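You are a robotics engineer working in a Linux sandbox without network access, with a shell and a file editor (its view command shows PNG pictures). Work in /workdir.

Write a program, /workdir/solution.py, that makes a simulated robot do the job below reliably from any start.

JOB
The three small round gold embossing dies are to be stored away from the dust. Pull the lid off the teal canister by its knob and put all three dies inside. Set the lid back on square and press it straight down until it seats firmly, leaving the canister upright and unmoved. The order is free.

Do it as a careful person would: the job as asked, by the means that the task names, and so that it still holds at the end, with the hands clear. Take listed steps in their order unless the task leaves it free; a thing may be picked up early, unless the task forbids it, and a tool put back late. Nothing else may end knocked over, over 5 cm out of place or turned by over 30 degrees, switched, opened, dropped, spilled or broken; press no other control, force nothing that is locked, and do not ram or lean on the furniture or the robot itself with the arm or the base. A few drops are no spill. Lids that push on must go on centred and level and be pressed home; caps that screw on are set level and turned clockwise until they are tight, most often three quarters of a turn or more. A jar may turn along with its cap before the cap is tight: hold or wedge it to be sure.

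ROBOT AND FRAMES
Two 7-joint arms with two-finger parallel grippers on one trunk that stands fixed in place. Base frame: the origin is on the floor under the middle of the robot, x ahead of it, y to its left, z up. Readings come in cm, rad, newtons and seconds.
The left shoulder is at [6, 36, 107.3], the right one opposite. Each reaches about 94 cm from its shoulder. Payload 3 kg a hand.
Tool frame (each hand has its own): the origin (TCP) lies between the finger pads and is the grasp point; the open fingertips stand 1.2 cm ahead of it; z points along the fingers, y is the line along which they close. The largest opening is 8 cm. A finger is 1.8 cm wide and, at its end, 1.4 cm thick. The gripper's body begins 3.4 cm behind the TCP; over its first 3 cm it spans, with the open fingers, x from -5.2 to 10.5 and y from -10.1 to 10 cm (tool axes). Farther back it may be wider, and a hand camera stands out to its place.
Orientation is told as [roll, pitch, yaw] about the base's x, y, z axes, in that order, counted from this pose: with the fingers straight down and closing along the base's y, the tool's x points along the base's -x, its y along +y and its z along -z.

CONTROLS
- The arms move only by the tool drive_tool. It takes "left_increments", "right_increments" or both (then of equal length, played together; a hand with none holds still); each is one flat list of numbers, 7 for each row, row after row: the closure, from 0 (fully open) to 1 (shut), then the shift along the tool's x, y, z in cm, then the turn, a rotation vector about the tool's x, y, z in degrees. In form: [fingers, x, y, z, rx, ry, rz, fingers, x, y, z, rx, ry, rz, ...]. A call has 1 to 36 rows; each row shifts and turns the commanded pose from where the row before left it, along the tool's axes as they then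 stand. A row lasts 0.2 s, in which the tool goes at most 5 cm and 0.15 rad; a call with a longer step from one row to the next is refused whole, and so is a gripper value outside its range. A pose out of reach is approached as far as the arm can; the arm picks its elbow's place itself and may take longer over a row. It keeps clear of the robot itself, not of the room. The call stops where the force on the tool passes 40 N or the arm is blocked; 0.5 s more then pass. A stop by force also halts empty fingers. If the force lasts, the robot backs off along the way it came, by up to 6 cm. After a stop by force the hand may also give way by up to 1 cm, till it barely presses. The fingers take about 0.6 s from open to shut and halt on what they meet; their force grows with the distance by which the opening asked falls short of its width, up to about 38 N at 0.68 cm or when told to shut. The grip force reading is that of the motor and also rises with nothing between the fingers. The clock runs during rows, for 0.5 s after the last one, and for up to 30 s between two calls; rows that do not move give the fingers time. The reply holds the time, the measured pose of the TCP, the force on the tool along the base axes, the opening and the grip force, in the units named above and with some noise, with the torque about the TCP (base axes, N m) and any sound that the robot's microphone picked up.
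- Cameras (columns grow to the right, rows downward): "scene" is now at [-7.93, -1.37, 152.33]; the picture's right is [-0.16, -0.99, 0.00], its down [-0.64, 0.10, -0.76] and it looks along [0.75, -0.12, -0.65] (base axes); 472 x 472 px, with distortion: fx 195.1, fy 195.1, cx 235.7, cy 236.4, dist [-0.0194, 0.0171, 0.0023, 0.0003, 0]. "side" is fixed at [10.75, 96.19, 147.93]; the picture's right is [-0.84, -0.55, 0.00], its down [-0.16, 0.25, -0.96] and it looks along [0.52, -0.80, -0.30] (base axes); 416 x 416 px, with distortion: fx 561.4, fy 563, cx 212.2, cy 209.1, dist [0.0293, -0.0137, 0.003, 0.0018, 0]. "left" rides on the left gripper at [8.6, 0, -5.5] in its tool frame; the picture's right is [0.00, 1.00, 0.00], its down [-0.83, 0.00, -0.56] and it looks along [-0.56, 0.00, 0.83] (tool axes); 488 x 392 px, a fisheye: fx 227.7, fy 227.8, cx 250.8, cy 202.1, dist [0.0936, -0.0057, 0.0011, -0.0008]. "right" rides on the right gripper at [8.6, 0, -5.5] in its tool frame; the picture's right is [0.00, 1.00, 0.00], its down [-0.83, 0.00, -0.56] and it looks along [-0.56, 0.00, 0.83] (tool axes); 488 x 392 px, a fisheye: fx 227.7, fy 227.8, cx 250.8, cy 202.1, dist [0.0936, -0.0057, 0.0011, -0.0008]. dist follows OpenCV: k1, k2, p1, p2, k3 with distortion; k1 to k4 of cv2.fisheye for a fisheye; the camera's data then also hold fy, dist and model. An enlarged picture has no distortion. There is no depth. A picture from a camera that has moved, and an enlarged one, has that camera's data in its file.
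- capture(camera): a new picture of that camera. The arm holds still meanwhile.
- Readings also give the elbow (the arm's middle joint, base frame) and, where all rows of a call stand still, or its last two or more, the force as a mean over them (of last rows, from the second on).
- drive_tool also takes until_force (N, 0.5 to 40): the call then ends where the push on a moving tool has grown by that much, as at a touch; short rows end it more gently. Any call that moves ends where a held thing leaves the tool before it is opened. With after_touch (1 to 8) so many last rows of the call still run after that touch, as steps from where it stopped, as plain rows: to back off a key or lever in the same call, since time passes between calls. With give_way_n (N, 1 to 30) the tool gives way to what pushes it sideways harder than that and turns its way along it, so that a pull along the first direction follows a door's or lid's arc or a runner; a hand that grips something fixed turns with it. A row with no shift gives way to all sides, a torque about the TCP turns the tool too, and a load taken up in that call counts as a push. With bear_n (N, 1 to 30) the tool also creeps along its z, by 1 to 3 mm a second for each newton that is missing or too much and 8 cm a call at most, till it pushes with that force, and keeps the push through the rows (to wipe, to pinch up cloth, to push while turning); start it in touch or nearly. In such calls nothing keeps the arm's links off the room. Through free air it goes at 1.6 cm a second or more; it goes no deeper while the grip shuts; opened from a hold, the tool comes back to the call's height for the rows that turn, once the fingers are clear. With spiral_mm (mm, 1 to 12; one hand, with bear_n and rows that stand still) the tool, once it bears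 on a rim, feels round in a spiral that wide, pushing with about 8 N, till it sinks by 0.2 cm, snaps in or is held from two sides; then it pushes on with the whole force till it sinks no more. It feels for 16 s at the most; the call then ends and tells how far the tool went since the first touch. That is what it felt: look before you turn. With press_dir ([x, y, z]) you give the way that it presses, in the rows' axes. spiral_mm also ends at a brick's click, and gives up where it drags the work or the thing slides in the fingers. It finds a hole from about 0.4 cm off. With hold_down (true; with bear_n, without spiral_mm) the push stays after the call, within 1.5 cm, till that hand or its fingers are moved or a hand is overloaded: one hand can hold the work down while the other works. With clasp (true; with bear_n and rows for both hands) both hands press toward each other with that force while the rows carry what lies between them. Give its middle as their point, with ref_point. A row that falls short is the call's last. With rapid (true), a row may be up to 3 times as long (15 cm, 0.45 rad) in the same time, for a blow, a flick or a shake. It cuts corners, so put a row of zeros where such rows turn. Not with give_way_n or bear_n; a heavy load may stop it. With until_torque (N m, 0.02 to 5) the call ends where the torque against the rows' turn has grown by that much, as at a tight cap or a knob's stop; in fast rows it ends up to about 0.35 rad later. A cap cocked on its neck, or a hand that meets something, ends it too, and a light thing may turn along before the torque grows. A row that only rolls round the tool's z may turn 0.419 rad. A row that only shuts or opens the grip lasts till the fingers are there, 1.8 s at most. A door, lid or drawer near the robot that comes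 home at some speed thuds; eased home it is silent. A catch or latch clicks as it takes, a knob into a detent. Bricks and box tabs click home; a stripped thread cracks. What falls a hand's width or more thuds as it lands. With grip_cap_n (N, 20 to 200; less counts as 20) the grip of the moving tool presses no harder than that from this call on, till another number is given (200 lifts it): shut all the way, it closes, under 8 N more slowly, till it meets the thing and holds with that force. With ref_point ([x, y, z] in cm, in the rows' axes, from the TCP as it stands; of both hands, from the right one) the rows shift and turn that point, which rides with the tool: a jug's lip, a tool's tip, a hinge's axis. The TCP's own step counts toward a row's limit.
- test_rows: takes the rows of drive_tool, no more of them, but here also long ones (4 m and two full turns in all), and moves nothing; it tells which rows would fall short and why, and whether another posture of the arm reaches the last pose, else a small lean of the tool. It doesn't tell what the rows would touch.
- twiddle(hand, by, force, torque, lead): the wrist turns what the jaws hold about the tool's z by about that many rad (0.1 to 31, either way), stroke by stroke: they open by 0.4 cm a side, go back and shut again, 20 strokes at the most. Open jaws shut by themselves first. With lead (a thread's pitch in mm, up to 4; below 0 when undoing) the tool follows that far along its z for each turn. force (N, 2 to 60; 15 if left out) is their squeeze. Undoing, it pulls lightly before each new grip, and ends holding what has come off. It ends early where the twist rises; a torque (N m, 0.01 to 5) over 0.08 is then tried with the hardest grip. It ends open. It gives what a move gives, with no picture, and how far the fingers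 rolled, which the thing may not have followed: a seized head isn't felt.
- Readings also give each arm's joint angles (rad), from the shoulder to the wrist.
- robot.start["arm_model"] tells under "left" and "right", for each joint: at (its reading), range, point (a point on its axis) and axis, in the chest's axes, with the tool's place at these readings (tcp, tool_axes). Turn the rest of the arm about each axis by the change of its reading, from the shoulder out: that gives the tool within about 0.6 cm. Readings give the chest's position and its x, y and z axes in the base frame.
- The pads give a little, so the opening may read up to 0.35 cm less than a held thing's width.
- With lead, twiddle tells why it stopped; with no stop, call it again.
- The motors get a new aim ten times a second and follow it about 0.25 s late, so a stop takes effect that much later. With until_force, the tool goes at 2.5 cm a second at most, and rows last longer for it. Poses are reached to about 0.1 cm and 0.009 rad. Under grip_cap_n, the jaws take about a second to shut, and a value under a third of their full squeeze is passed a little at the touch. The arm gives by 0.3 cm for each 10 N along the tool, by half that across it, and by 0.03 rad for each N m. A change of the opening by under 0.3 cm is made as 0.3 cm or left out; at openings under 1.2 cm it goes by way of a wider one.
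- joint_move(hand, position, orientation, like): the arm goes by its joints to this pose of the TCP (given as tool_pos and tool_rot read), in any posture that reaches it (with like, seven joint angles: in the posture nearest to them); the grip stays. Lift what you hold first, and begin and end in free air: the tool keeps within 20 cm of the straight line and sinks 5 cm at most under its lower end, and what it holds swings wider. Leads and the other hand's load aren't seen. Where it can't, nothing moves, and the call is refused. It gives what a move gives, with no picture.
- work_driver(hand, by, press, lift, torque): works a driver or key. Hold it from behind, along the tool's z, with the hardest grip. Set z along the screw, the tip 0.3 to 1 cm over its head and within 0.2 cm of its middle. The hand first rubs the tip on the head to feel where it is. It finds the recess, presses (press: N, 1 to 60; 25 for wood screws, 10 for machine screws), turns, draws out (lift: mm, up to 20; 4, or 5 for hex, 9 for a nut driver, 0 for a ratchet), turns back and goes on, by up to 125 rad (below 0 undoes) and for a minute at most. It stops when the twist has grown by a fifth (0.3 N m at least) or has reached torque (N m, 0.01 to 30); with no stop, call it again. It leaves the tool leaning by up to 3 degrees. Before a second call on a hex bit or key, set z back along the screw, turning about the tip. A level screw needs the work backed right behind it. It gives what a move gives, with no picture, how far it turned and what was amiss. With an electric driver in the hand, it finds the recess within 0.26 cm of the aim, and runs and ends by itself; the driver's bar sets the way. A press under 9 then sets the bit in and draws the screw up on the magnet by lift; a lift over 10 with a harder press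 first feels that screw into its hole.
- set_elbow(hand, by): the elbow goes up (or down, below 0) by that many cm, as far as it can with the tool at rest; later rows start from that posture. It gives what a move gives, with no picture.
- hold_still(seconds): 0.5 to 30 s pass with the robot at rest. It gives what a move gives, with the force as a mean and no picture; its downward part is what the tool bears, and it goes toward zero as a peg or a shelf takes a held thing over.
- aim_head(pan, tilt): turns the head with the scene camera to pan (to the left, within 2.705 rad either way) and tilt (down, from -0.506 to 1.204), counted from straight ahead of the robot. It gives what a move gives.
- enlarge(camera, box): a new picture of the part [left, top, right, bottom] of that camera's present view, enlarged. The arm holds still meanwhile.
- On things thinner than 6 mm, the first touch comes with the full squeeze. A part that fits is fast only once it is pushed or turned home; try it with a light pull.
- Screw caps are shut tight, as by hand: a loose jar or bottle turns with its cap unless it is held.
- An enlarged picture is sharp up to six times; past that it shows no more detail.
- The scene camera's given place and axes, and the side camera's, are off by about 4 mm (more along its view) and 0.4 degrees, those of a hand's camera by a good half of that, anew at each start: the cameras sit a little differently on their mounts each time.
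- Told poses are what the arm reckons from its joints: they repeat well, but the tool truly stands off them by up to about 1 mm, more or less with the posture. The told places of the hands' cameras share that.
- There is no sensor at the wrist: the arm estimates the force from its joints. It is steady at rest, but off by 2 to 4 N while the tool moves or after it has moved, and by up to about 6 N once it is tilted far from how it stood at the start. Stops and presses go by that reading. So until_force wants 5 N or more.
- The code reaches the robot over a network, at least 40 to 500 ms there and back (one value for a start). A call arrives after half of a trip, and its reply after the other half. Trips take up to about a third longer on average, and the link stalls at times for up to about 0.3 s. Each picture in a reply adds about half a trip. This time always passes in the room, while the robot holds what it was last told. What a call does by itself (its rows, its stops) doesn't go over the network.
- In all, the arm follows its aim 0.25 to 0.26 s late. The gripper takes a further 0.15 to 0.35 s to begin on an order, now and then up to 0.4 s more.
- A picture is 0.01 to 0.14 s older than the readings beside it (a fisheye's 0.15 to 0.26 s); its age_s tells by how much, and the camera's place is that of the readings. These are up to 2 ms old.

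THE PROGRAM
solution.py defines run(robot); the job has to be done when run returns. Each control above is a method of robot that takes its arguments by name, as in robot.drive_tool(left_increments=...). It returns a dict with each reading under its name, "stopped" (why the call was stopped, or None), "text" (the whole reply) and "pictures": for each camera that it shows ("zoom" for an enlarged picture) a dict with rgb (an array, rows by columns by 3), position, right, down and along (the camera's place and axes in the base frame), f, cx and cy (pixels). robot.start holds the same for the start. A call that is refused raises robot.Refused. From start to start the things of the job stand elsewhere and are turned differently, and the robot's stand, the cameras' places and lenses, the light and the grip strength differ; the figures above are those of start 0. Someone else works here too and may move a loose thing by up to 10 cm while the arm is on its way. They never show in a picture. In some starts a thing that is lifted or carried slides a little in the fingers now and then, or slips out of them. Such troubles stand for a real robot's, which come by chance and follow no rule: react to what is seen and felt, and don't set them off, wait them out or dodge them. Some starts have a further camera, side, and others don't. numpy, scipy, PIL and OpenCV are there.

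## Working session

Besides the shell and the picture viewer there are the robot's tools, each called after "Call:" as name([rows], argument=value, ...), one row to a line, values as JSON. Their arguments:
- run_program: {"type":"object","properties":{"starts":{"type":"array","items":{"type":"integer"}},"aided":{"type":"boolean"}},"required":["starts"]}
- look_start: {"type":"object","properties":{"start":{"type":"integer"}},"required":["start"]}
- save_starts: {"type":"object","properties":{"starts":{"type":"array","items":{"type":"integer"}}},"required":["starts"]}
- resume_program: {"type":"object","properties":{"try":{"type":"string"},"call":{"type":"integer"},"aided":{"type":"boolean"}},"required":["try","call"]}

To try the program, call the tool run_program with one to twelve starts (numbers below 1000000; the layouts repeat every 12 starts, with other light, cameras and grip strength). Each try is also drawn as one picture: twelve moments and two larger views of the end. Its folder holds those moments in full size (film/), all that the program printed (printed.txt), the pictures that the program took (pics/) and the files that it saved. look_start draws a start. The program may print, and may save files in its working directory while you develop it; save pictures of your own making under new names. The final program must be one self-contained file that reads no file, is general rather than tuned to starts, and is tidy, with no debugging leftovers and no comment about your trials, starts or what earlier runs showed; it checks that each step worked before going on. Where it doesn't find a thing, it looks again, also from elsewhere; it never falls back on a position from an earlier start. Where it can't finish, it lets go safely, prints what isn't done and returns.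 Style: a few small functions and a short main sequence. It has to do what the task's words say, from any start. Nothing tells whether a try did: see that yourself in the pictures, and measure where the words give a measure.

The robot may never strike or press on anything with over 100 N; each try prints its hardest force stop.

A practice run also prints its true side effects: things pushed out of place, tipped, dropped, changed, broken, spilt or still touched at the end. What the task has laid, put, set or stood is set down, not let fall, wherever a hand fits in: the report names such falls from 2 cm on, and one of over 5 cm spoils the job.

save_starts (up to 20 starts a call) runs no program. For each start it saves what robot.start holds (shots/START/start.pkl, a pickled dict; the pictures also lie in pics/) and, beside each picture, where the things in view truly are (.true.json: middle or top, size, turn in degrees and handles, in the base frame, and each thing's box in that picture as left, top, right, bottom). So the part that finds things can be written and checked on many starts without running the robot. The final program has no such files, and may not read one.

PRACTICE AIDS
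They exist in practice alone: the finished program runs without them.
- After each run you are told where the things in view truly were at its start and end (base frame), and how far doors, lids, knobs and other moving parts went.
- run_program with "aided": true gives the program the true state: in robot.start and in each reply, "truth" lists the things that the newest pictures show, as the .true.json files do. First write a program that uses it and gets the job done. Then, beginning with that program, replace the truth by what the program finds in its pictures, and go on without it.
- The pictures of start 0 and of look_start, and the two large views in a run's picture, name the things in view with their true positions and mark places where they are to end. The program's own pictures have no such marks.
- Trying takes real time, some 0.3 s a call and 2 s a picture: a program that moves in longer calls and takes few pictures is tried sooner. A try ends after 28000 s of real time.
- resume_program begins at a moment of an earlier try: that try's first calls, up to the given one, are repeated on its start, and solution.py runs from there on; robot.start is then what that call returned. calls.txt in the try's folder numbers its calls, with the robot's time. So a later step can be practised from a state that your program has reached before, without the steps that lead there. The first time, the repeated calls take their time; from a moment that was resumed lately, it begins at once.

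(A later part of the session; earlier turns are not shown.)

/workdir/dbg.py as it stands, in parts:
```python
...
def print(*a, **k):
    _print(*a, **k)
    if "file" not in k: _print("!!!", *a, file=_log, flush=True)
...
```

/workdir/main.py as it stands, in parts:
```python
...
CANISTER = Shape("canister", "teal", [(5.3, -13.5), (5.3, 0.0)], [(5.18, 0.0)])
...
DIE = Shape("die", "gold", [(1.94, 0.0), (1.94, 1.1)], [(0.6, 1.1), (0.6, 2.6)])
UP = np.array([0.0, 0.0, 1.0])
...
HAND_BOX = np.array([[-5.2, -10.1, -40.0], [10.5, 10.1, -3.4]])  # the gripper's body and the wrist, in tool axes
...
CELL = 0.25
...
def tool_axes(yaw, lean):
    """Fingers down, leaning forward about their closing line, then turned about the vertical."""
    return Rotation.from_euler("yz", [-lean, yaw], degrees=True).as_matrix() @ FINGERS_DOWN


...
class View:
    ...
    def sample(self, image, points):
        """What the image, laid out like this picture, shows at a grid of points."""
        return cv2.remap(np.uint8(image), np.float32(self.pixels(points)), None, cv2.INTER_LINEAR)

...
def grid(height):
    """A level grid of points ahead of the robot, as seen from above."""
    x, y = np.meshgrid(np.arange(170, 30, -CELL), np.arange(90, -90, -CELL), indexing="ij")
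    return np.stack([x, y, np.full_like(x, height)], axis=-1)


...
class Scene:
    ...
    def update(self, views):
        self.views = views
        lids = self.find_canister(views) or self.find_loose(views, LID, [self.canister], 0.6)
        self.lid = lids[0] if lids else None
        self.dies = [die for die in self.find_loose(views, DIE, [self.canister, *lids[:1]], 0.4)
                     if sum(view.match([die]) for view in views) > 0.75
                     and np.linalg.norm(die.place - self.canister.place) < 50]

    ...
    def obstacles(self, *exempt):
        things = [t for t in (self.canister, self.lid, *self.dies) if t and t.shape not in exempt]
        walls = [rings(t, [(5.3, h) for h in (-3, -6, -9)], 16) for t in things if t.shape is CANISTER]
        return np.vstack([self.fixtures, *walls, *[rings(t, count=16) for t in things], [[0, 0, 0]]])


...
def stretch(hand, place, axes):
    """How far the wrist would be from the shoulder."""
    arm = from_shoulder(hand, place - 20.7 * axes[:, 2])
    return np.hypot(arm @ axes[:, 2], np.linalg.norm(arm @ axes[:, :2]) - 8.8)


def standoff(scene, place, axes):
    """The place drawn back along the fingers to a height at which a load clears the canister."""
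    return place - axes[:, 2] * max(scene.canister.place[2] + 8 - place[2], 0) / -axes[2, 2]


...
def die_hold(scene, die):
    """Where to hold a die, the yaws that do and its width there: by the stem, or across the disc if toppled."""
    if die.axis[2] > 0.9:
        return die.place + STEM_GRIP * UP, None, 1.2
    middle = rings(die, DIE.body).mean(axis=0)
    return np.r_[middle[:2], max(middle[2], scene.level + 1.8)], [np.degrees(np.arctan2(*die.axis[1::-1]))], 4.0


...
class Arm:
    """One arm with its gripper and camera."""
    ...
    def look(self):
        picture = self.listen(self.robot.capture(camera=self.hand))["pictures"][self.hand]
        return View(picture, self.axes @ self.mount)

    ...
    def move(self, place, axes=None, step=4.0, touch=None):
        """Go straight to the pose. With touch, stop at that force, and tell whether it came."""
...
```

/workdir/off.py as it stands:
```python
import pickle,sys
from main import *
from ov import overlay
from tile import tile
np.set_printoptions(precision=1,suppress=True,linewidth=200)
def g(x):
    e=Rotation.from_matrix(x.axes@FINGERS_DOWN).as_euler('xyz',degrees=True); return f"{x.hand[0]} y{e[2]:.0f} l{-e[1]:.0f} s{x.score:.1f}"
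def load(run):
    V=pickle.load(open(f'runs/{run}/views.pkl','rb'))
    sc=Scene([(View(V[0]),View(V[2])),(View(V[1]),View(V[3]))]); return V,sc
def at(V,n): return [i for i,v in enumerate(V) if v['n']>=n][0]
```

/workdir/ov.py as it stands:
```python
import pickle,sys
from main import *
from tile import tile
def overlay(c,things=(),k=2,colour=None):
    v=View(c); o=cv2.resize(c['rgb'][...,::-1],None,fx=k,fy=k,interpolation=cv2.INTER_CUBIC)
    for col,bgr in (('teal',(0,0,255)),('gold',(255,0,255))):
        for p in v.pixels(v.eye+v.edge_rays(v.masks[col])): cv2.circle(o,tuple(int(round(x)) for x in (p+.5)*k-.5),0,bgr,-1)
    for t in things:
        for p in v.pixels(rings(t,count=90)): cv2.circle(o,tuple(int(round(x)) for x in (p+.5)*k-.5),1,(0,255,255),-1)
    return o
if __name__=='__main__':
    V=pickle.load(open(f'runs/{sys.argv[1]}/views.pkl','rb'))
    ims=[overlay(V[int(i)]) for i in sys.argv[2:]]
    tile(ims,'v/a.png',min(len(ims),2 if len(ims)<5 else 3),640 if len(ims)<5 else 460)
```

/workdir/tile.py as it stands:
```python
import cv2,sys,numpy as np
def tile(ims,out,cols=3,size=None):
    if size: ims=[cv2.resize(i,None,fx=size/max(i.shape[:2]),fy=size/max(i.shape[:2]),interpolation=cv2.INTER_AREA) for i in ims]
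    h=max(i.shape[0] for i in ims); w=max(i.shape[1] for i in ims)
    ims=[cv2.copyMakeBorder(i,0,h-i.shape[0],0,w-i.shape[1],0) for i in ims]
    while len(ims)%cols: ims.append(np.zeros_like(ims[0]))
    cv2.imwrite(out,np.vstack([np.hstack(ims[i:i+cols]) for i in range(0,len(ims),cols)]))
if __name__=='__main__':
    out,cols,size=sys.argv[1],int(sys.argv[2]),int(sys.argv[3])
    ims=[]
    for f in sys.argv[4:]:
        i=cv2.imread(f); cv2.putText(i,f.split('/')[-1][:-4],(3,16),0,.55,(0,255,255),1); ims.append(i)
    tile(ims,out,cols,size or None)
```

View /workdir/v/a.png

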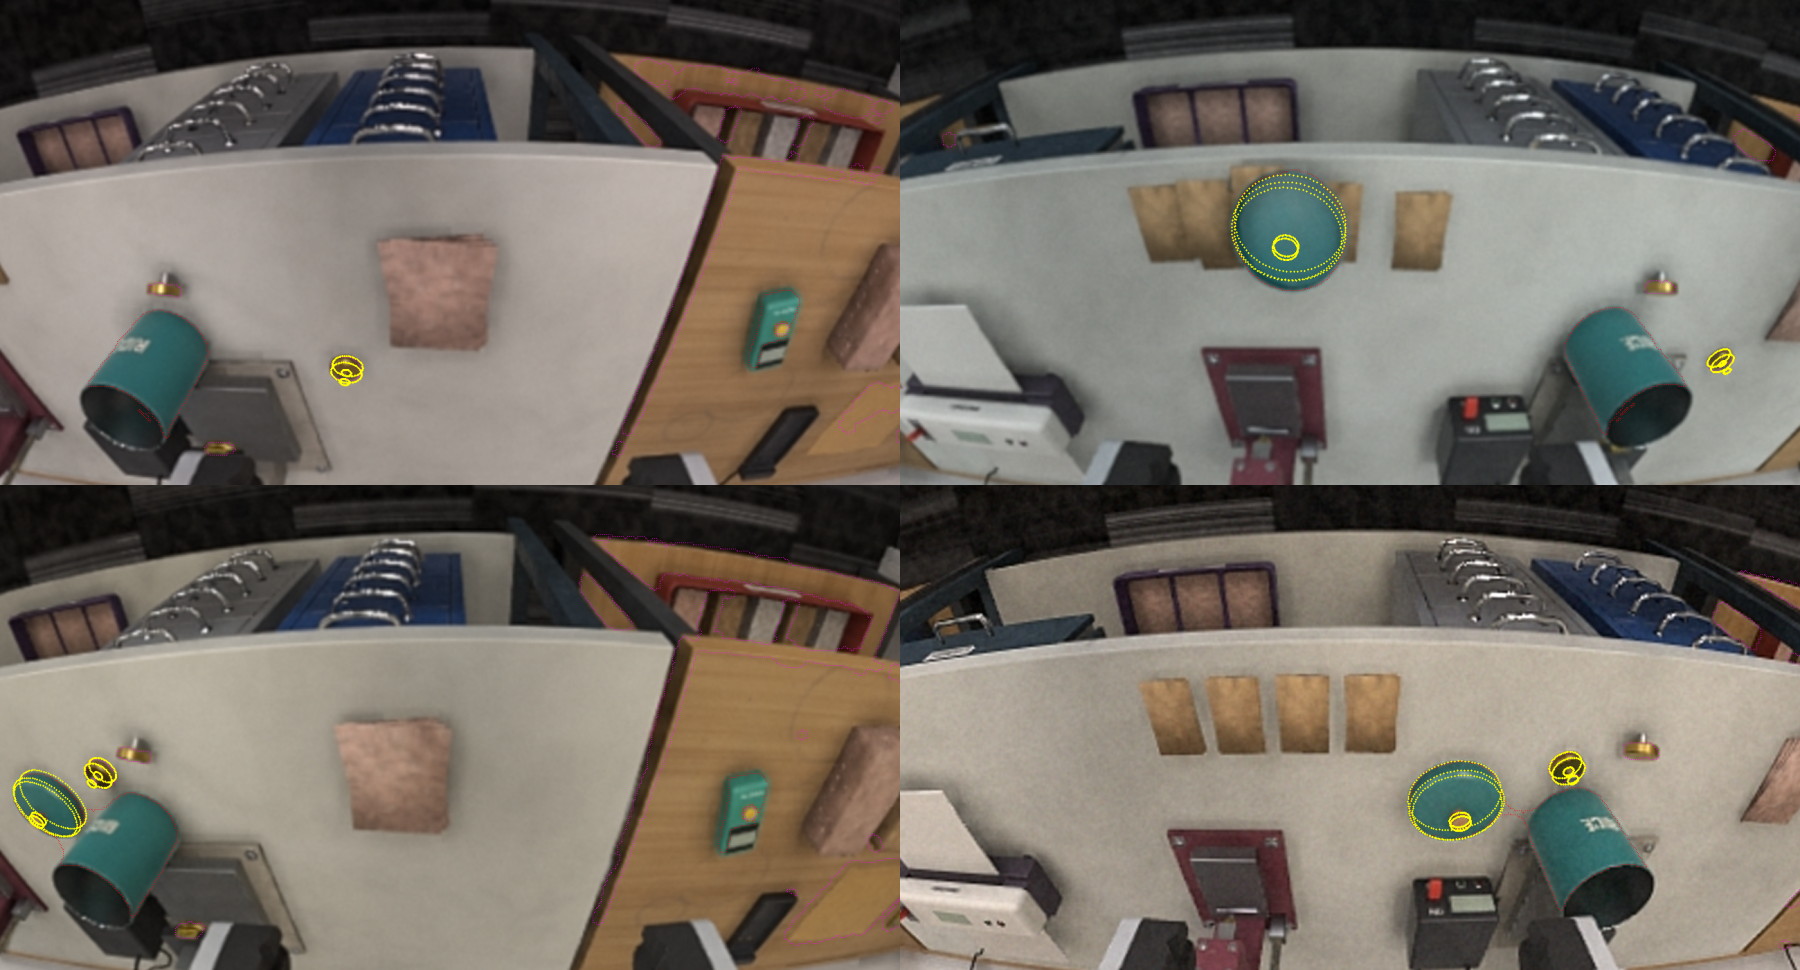

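```bash
cd /workdir && cat > t14.py <<'E'
from off import *
ims=[]
for run in ('019_start36','015_start24'):
    V,sc=load(run); vs=sc.views; sc.update(vs)
    d=max(sc.dies,key=lambda d:d.place[0]); place=die_hold(sc,d)[0]; O=sc.obstacles()
    for lean in (15,22):
      for yaw in (-55,-40,-25,-10,5):
        axes=tool_axes(yaw,lean); local=(O-place)@axes; r=np.maximum(HAND_BOX[0]-local,local-HAND_BOX[1]).max(1)
        print(run,lean,yaw,'stretch',[round(stretch('left',p,axes),1) for p in (place,place+4*UP,standoff(sc,place,axes))],'room',r.min().round(1),O[r.argmin()],(r<0).sum())
    G=grid(sc.level); o=vs[0].sample(vs[0].rgb,G)[...,::-1].copy(); o=cv2.resize(o,None,fx=3,fy=3)
    for p in sorted(sc.obstacles(CANISTER,DIE),key=lambda p:p[2]): cv2.circle(o,(int((90-p[1])/CELL*3),int((170-p[0])/CELL*3)),5,cv2.applyColorMap(np.uint8([[np.clip((p[2]-90)*9,0,255)]]),cv2.COLORMAP_TURBO)[0,0].tolist(),-1)
    ims.append(o[600:1350,500:1400])
tile(ims,'v/a.png',2,700)
E
python3 t14.py
```

```text
019_start36 15 -55 stretch [np.float64(71.0), np.float64(71.3), np.float64(71.3)] room -2.7 [ 81.  18. 108.] 14
019_start36 15 -40 stretch [np.float64(70.2), np.float64(70.5), np.float64(69.5)] room -3.6 [ 79.5  19.5 112.5] 25
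019_start36 15 -25 stretch [np.float64(69.6), np.float64(69.9), np.float64(68.4)] room -5.2 [ 79.5  19.5 112.5] 26
019_start36 15 -10 stretch [np.float64(69.5), np.float64(69.8), np.float64(68.0)] room -7.2 [ 79.5  19.5 112.5] 24
019_start36 15 5 stretch [np.float64(69.7), np.float64(70.0), np.float64(68.4)] room -7.8 [ 79.5  19.5 114. ] 24
019_start36 22 -55 stretch [np.float64(69.5), np.float64(69.7), np.float64(68.0)] room -1.2 [ 78.   19.5 112.5] 11
019_start36 22 -40 stretch [np.float64(68.3), np.float64(68.5), np.float64(65.3)] room -2.9 [ 79.5  19.5 112.5] 25
019_start36 22 -25 stretch [np.float64(67.6), np.float64(67.8), np.float64(63.6)] room -4.8 [ 72.   22.5 115.5] 34
019_start36 22 -10 stretch [np.float64(67.4), np.float64(67.6), np.float64(63.0)] room -7.3 [ 75.   21.  115.5] 31
019_start36 22 5 stretch [np.float64(67.6), np.float64(67.8), np.float64(63.6)] room -7.7 [ 78.  18. 111.] 27
015_start24 15 -55 stretch [np.float64(70.6), np.float64(71.0), np.float64(71.0)] room 2.4 [74.8 17.  92.6] 0
015_start24 15 -40 stretch [np.float64(69.8), np.float64(70.1), np.float64(69.2)] room 1.6 [74.3 16.8 92.6] 0
015_start24 15 -25 stretch [np.float64(69.3), np.float64(69.6), np.float64(68.1)] room 0.9 [74.2 16.6 92.6] 0
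015_start24 15 -10 stretch [np.float64(69.2), np.float64(69.5), np.float64(67.8)] room 0.6 [75.2 16.8 92.6] 0
015_start24 15 5 stretch [np.float64(69.4), np.float64(69.7), np.float64(68.2)] room 1.0 [85.5 10.5 94.5] 0
015_start24 22 -55 stretch [np.float64(69.1), np.float64(69.4), np.float64(67.7)] room 2.1 [75.2 16.8 92.6] 0
015_start24 22 -40 stretch [np.float64(68.0), np.float64(68.2), np.float64(65.0)] room 0.8 [74.8 17.  92.6] 0
015_start24 22 -25 stretch [np.float64(67.3), np.float64(67.5), np.float64(63.3)] room -0.3 [74.2 16.6 92.6] 11
015_start24 22 -10 stretch [np.float64(67.0), np.float64(67.2), np.float64(62.7)] room -0.0 [75.4 16.4 92.6] 2
015_start24 22 5 stretch [np.float64(67.3), np.float64(67.5), np.float64(63.4)] room 0.7 [76.6 15.6 91.1] 0
```

View /workdir/v/a.png

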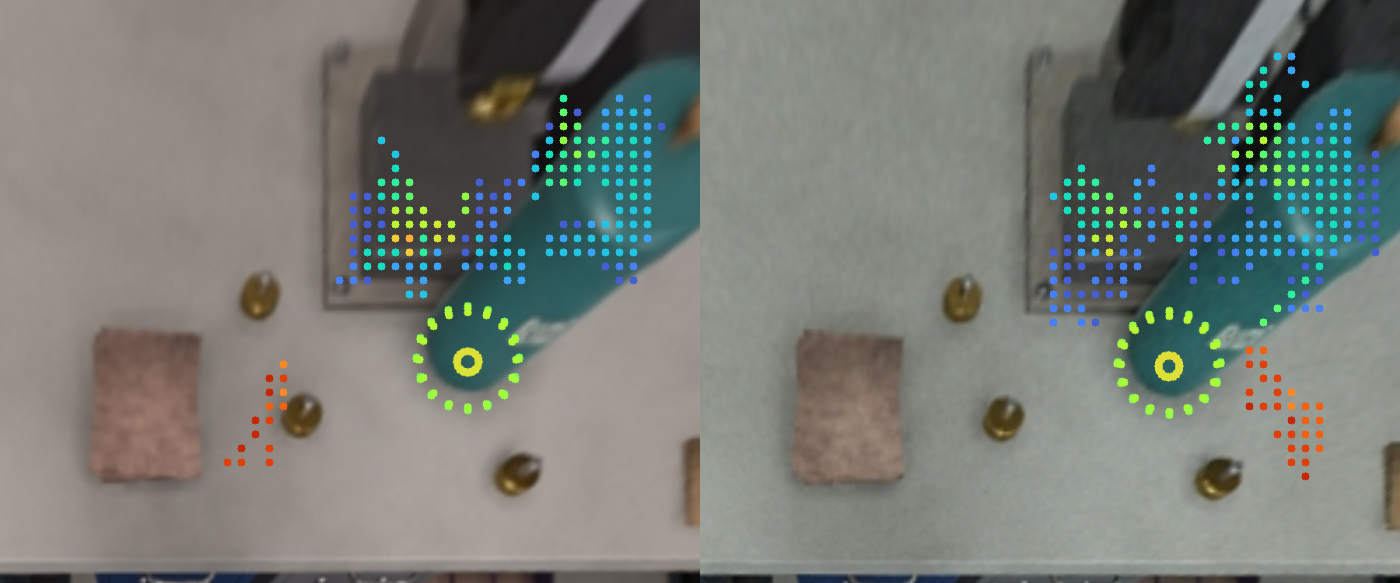

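```bash
cd /workdir && cat > e3.py <<'E'

def run(robot):
    np.set_printoptions(precision=2,suppress=True)
    arm=Arm(robot,'left'); arm.closure=1.
    arm.move(np.array([64,40,112.]),tool_axes(60,0))
    for lean in (-20,-40,-50,-58,-65,-72):
        ax=tool_axes(75,lean); arm.move(np.array([66,36,98.]),ax)
        arm.move(np.array([66,36,96.]),ax)
        t=arm.move(np.array([66,36,90.5]),ax,step=.15,touch=7)
        a=np.radians(-lean); print(lean,t,arm.place,'h',round(arm.place[2]-90,2),'box',round(5.2*np.sin(a)-3.4*np.cos(a),2),'tip',round(.9*np.sin(a)+1.2*np.cos(a),2))
        arm.move(np.array([66,36,98.]))
    arm.move(np.array([62,8,115.]),tool_axes(0,0))
    r=Arm(robot,'right'); r.move(np.array([62,-16,118.]),Rotation.from_euler('x',80,degrees=True).as_matrix()@tool_axes(0,0))
    cv2.imwrite('hand.png',cv2.resize(r.look().rgb[...,::-1],None,fx=2,fy=2))
E
cat main.py e3.py > solution.py
```

```text
(no output)
```

Call:
run_program(starts=[32], aided=true)

```text
start 32: the program ran to its end; ended at 70 s after 28 calls; force stops 0; side effects: none; picture: runs/020_start32/film.png
truly, at the start (base frame, cm): canister middle [77.2, -16.8, 97.3], turned -90.0 degrees; embossing die middle [69.4, -3.8, 91.3], turned -173.0 degrees; embossing die middle [57.6, -23.7, 91.3], turned 94.0 degrees; embossing die middle [61.9, -11.3, 91.3], turned -63.0 degrees
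truly, at the end (base frame, cm): canister middle [77.2, -16.8, 97.3], turned -90.0 degrees; embossing die middle [69.4, -3.8, 91.3], turned -173.0 degrees; embossing die middle [57.6, -23.7, 91.3], turned 94.0 degrees; embossing die middle [61.9, -11.3, 91.3], turned -63.0 degrees; lid middle [76.3, -16.8, 104.8], turned -90.0 degrees; gift card board middle [71.0, 18.0, 91.0], turned -95.0 degrees; gift card board middle [71.0, 18.0, 90.7], turned -90.0 degrees; gift card board middle [71.0, 17.7, 90.4], turned -87.0 degrees; gift card board middle [71.0, 17.8, 90.1], turned -86.0 degrees; hot embosser lever middle [93.4, -17.2, 119.3], turned to -0.0 degrees (shut 0.0, open 90.0); hot embosser ram middle [93.0, -12.0, 102.6], slid to -0.0 (shut -0.2, open 4.1); blank tag middle [63.0, -42.0, 90.4], turned -92.0 degrees; blank tag middle [63.0, -42.0, 90.1], turned -87.0 degrees; hot embosser switch middle [87.7, -33.0, 93.2], turned to -0.0 degrees (shut 0.0, open 48.0); blank tag middle [63.0, -48.8, 90.4], turned -91.0 degrees; blank tag middle [63.0, -48.8, 90.1], turned -92.0 degrees
truly, parts that move: moisture meter on button slides from 0 (shut) to 4 (open) mm: -0 at the start, -0 to -0 on the way, -0 at the end; top blue drawer cabinet drawer slides from 0 (shut) to 315 (open) mm: 0 at the start, 0 to 0 on the way, 0 at the end; second blue drawer cabinet drawer slides from 0 (shut) to 315 (open) mm: 0 at the start, 0 to 0 on the way, 0 at the end; hot embosser ram slides from -2 (shut) to 41 (open) mm: -0 at the start, -0 to -0 on the way, -0 at the end; hot embosser lever turns from 0 (shut) to 90 (open) degrees: -0 at the start, -0 to -0 on the way, -0 at the end; hot embosser switch turns from 0 (shut) to 48 (open) degrees: -0 at the start, -0 to -0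 on the way, -0 at the end
-20 True [66.04 35.89 91.43] h 1.43 box -1.42 tip 1.44
-40 True [65.98 36.01 91.47] h 1.47 box 0.74 tip 1.5
-50 True [65.98 36.02 91.44] h 1.44 box 1.8 tip 1.46
-58 True [66.06 36.08 91.99] h 1.99 box 2.61 tip 1.4
-65 True [66.05 36.02 92.79] h 2.79 box 3.28 tip 1.32
-72 True [66.01 35.95 93.53] h 3.53 box 3.89 tip 1.23
```

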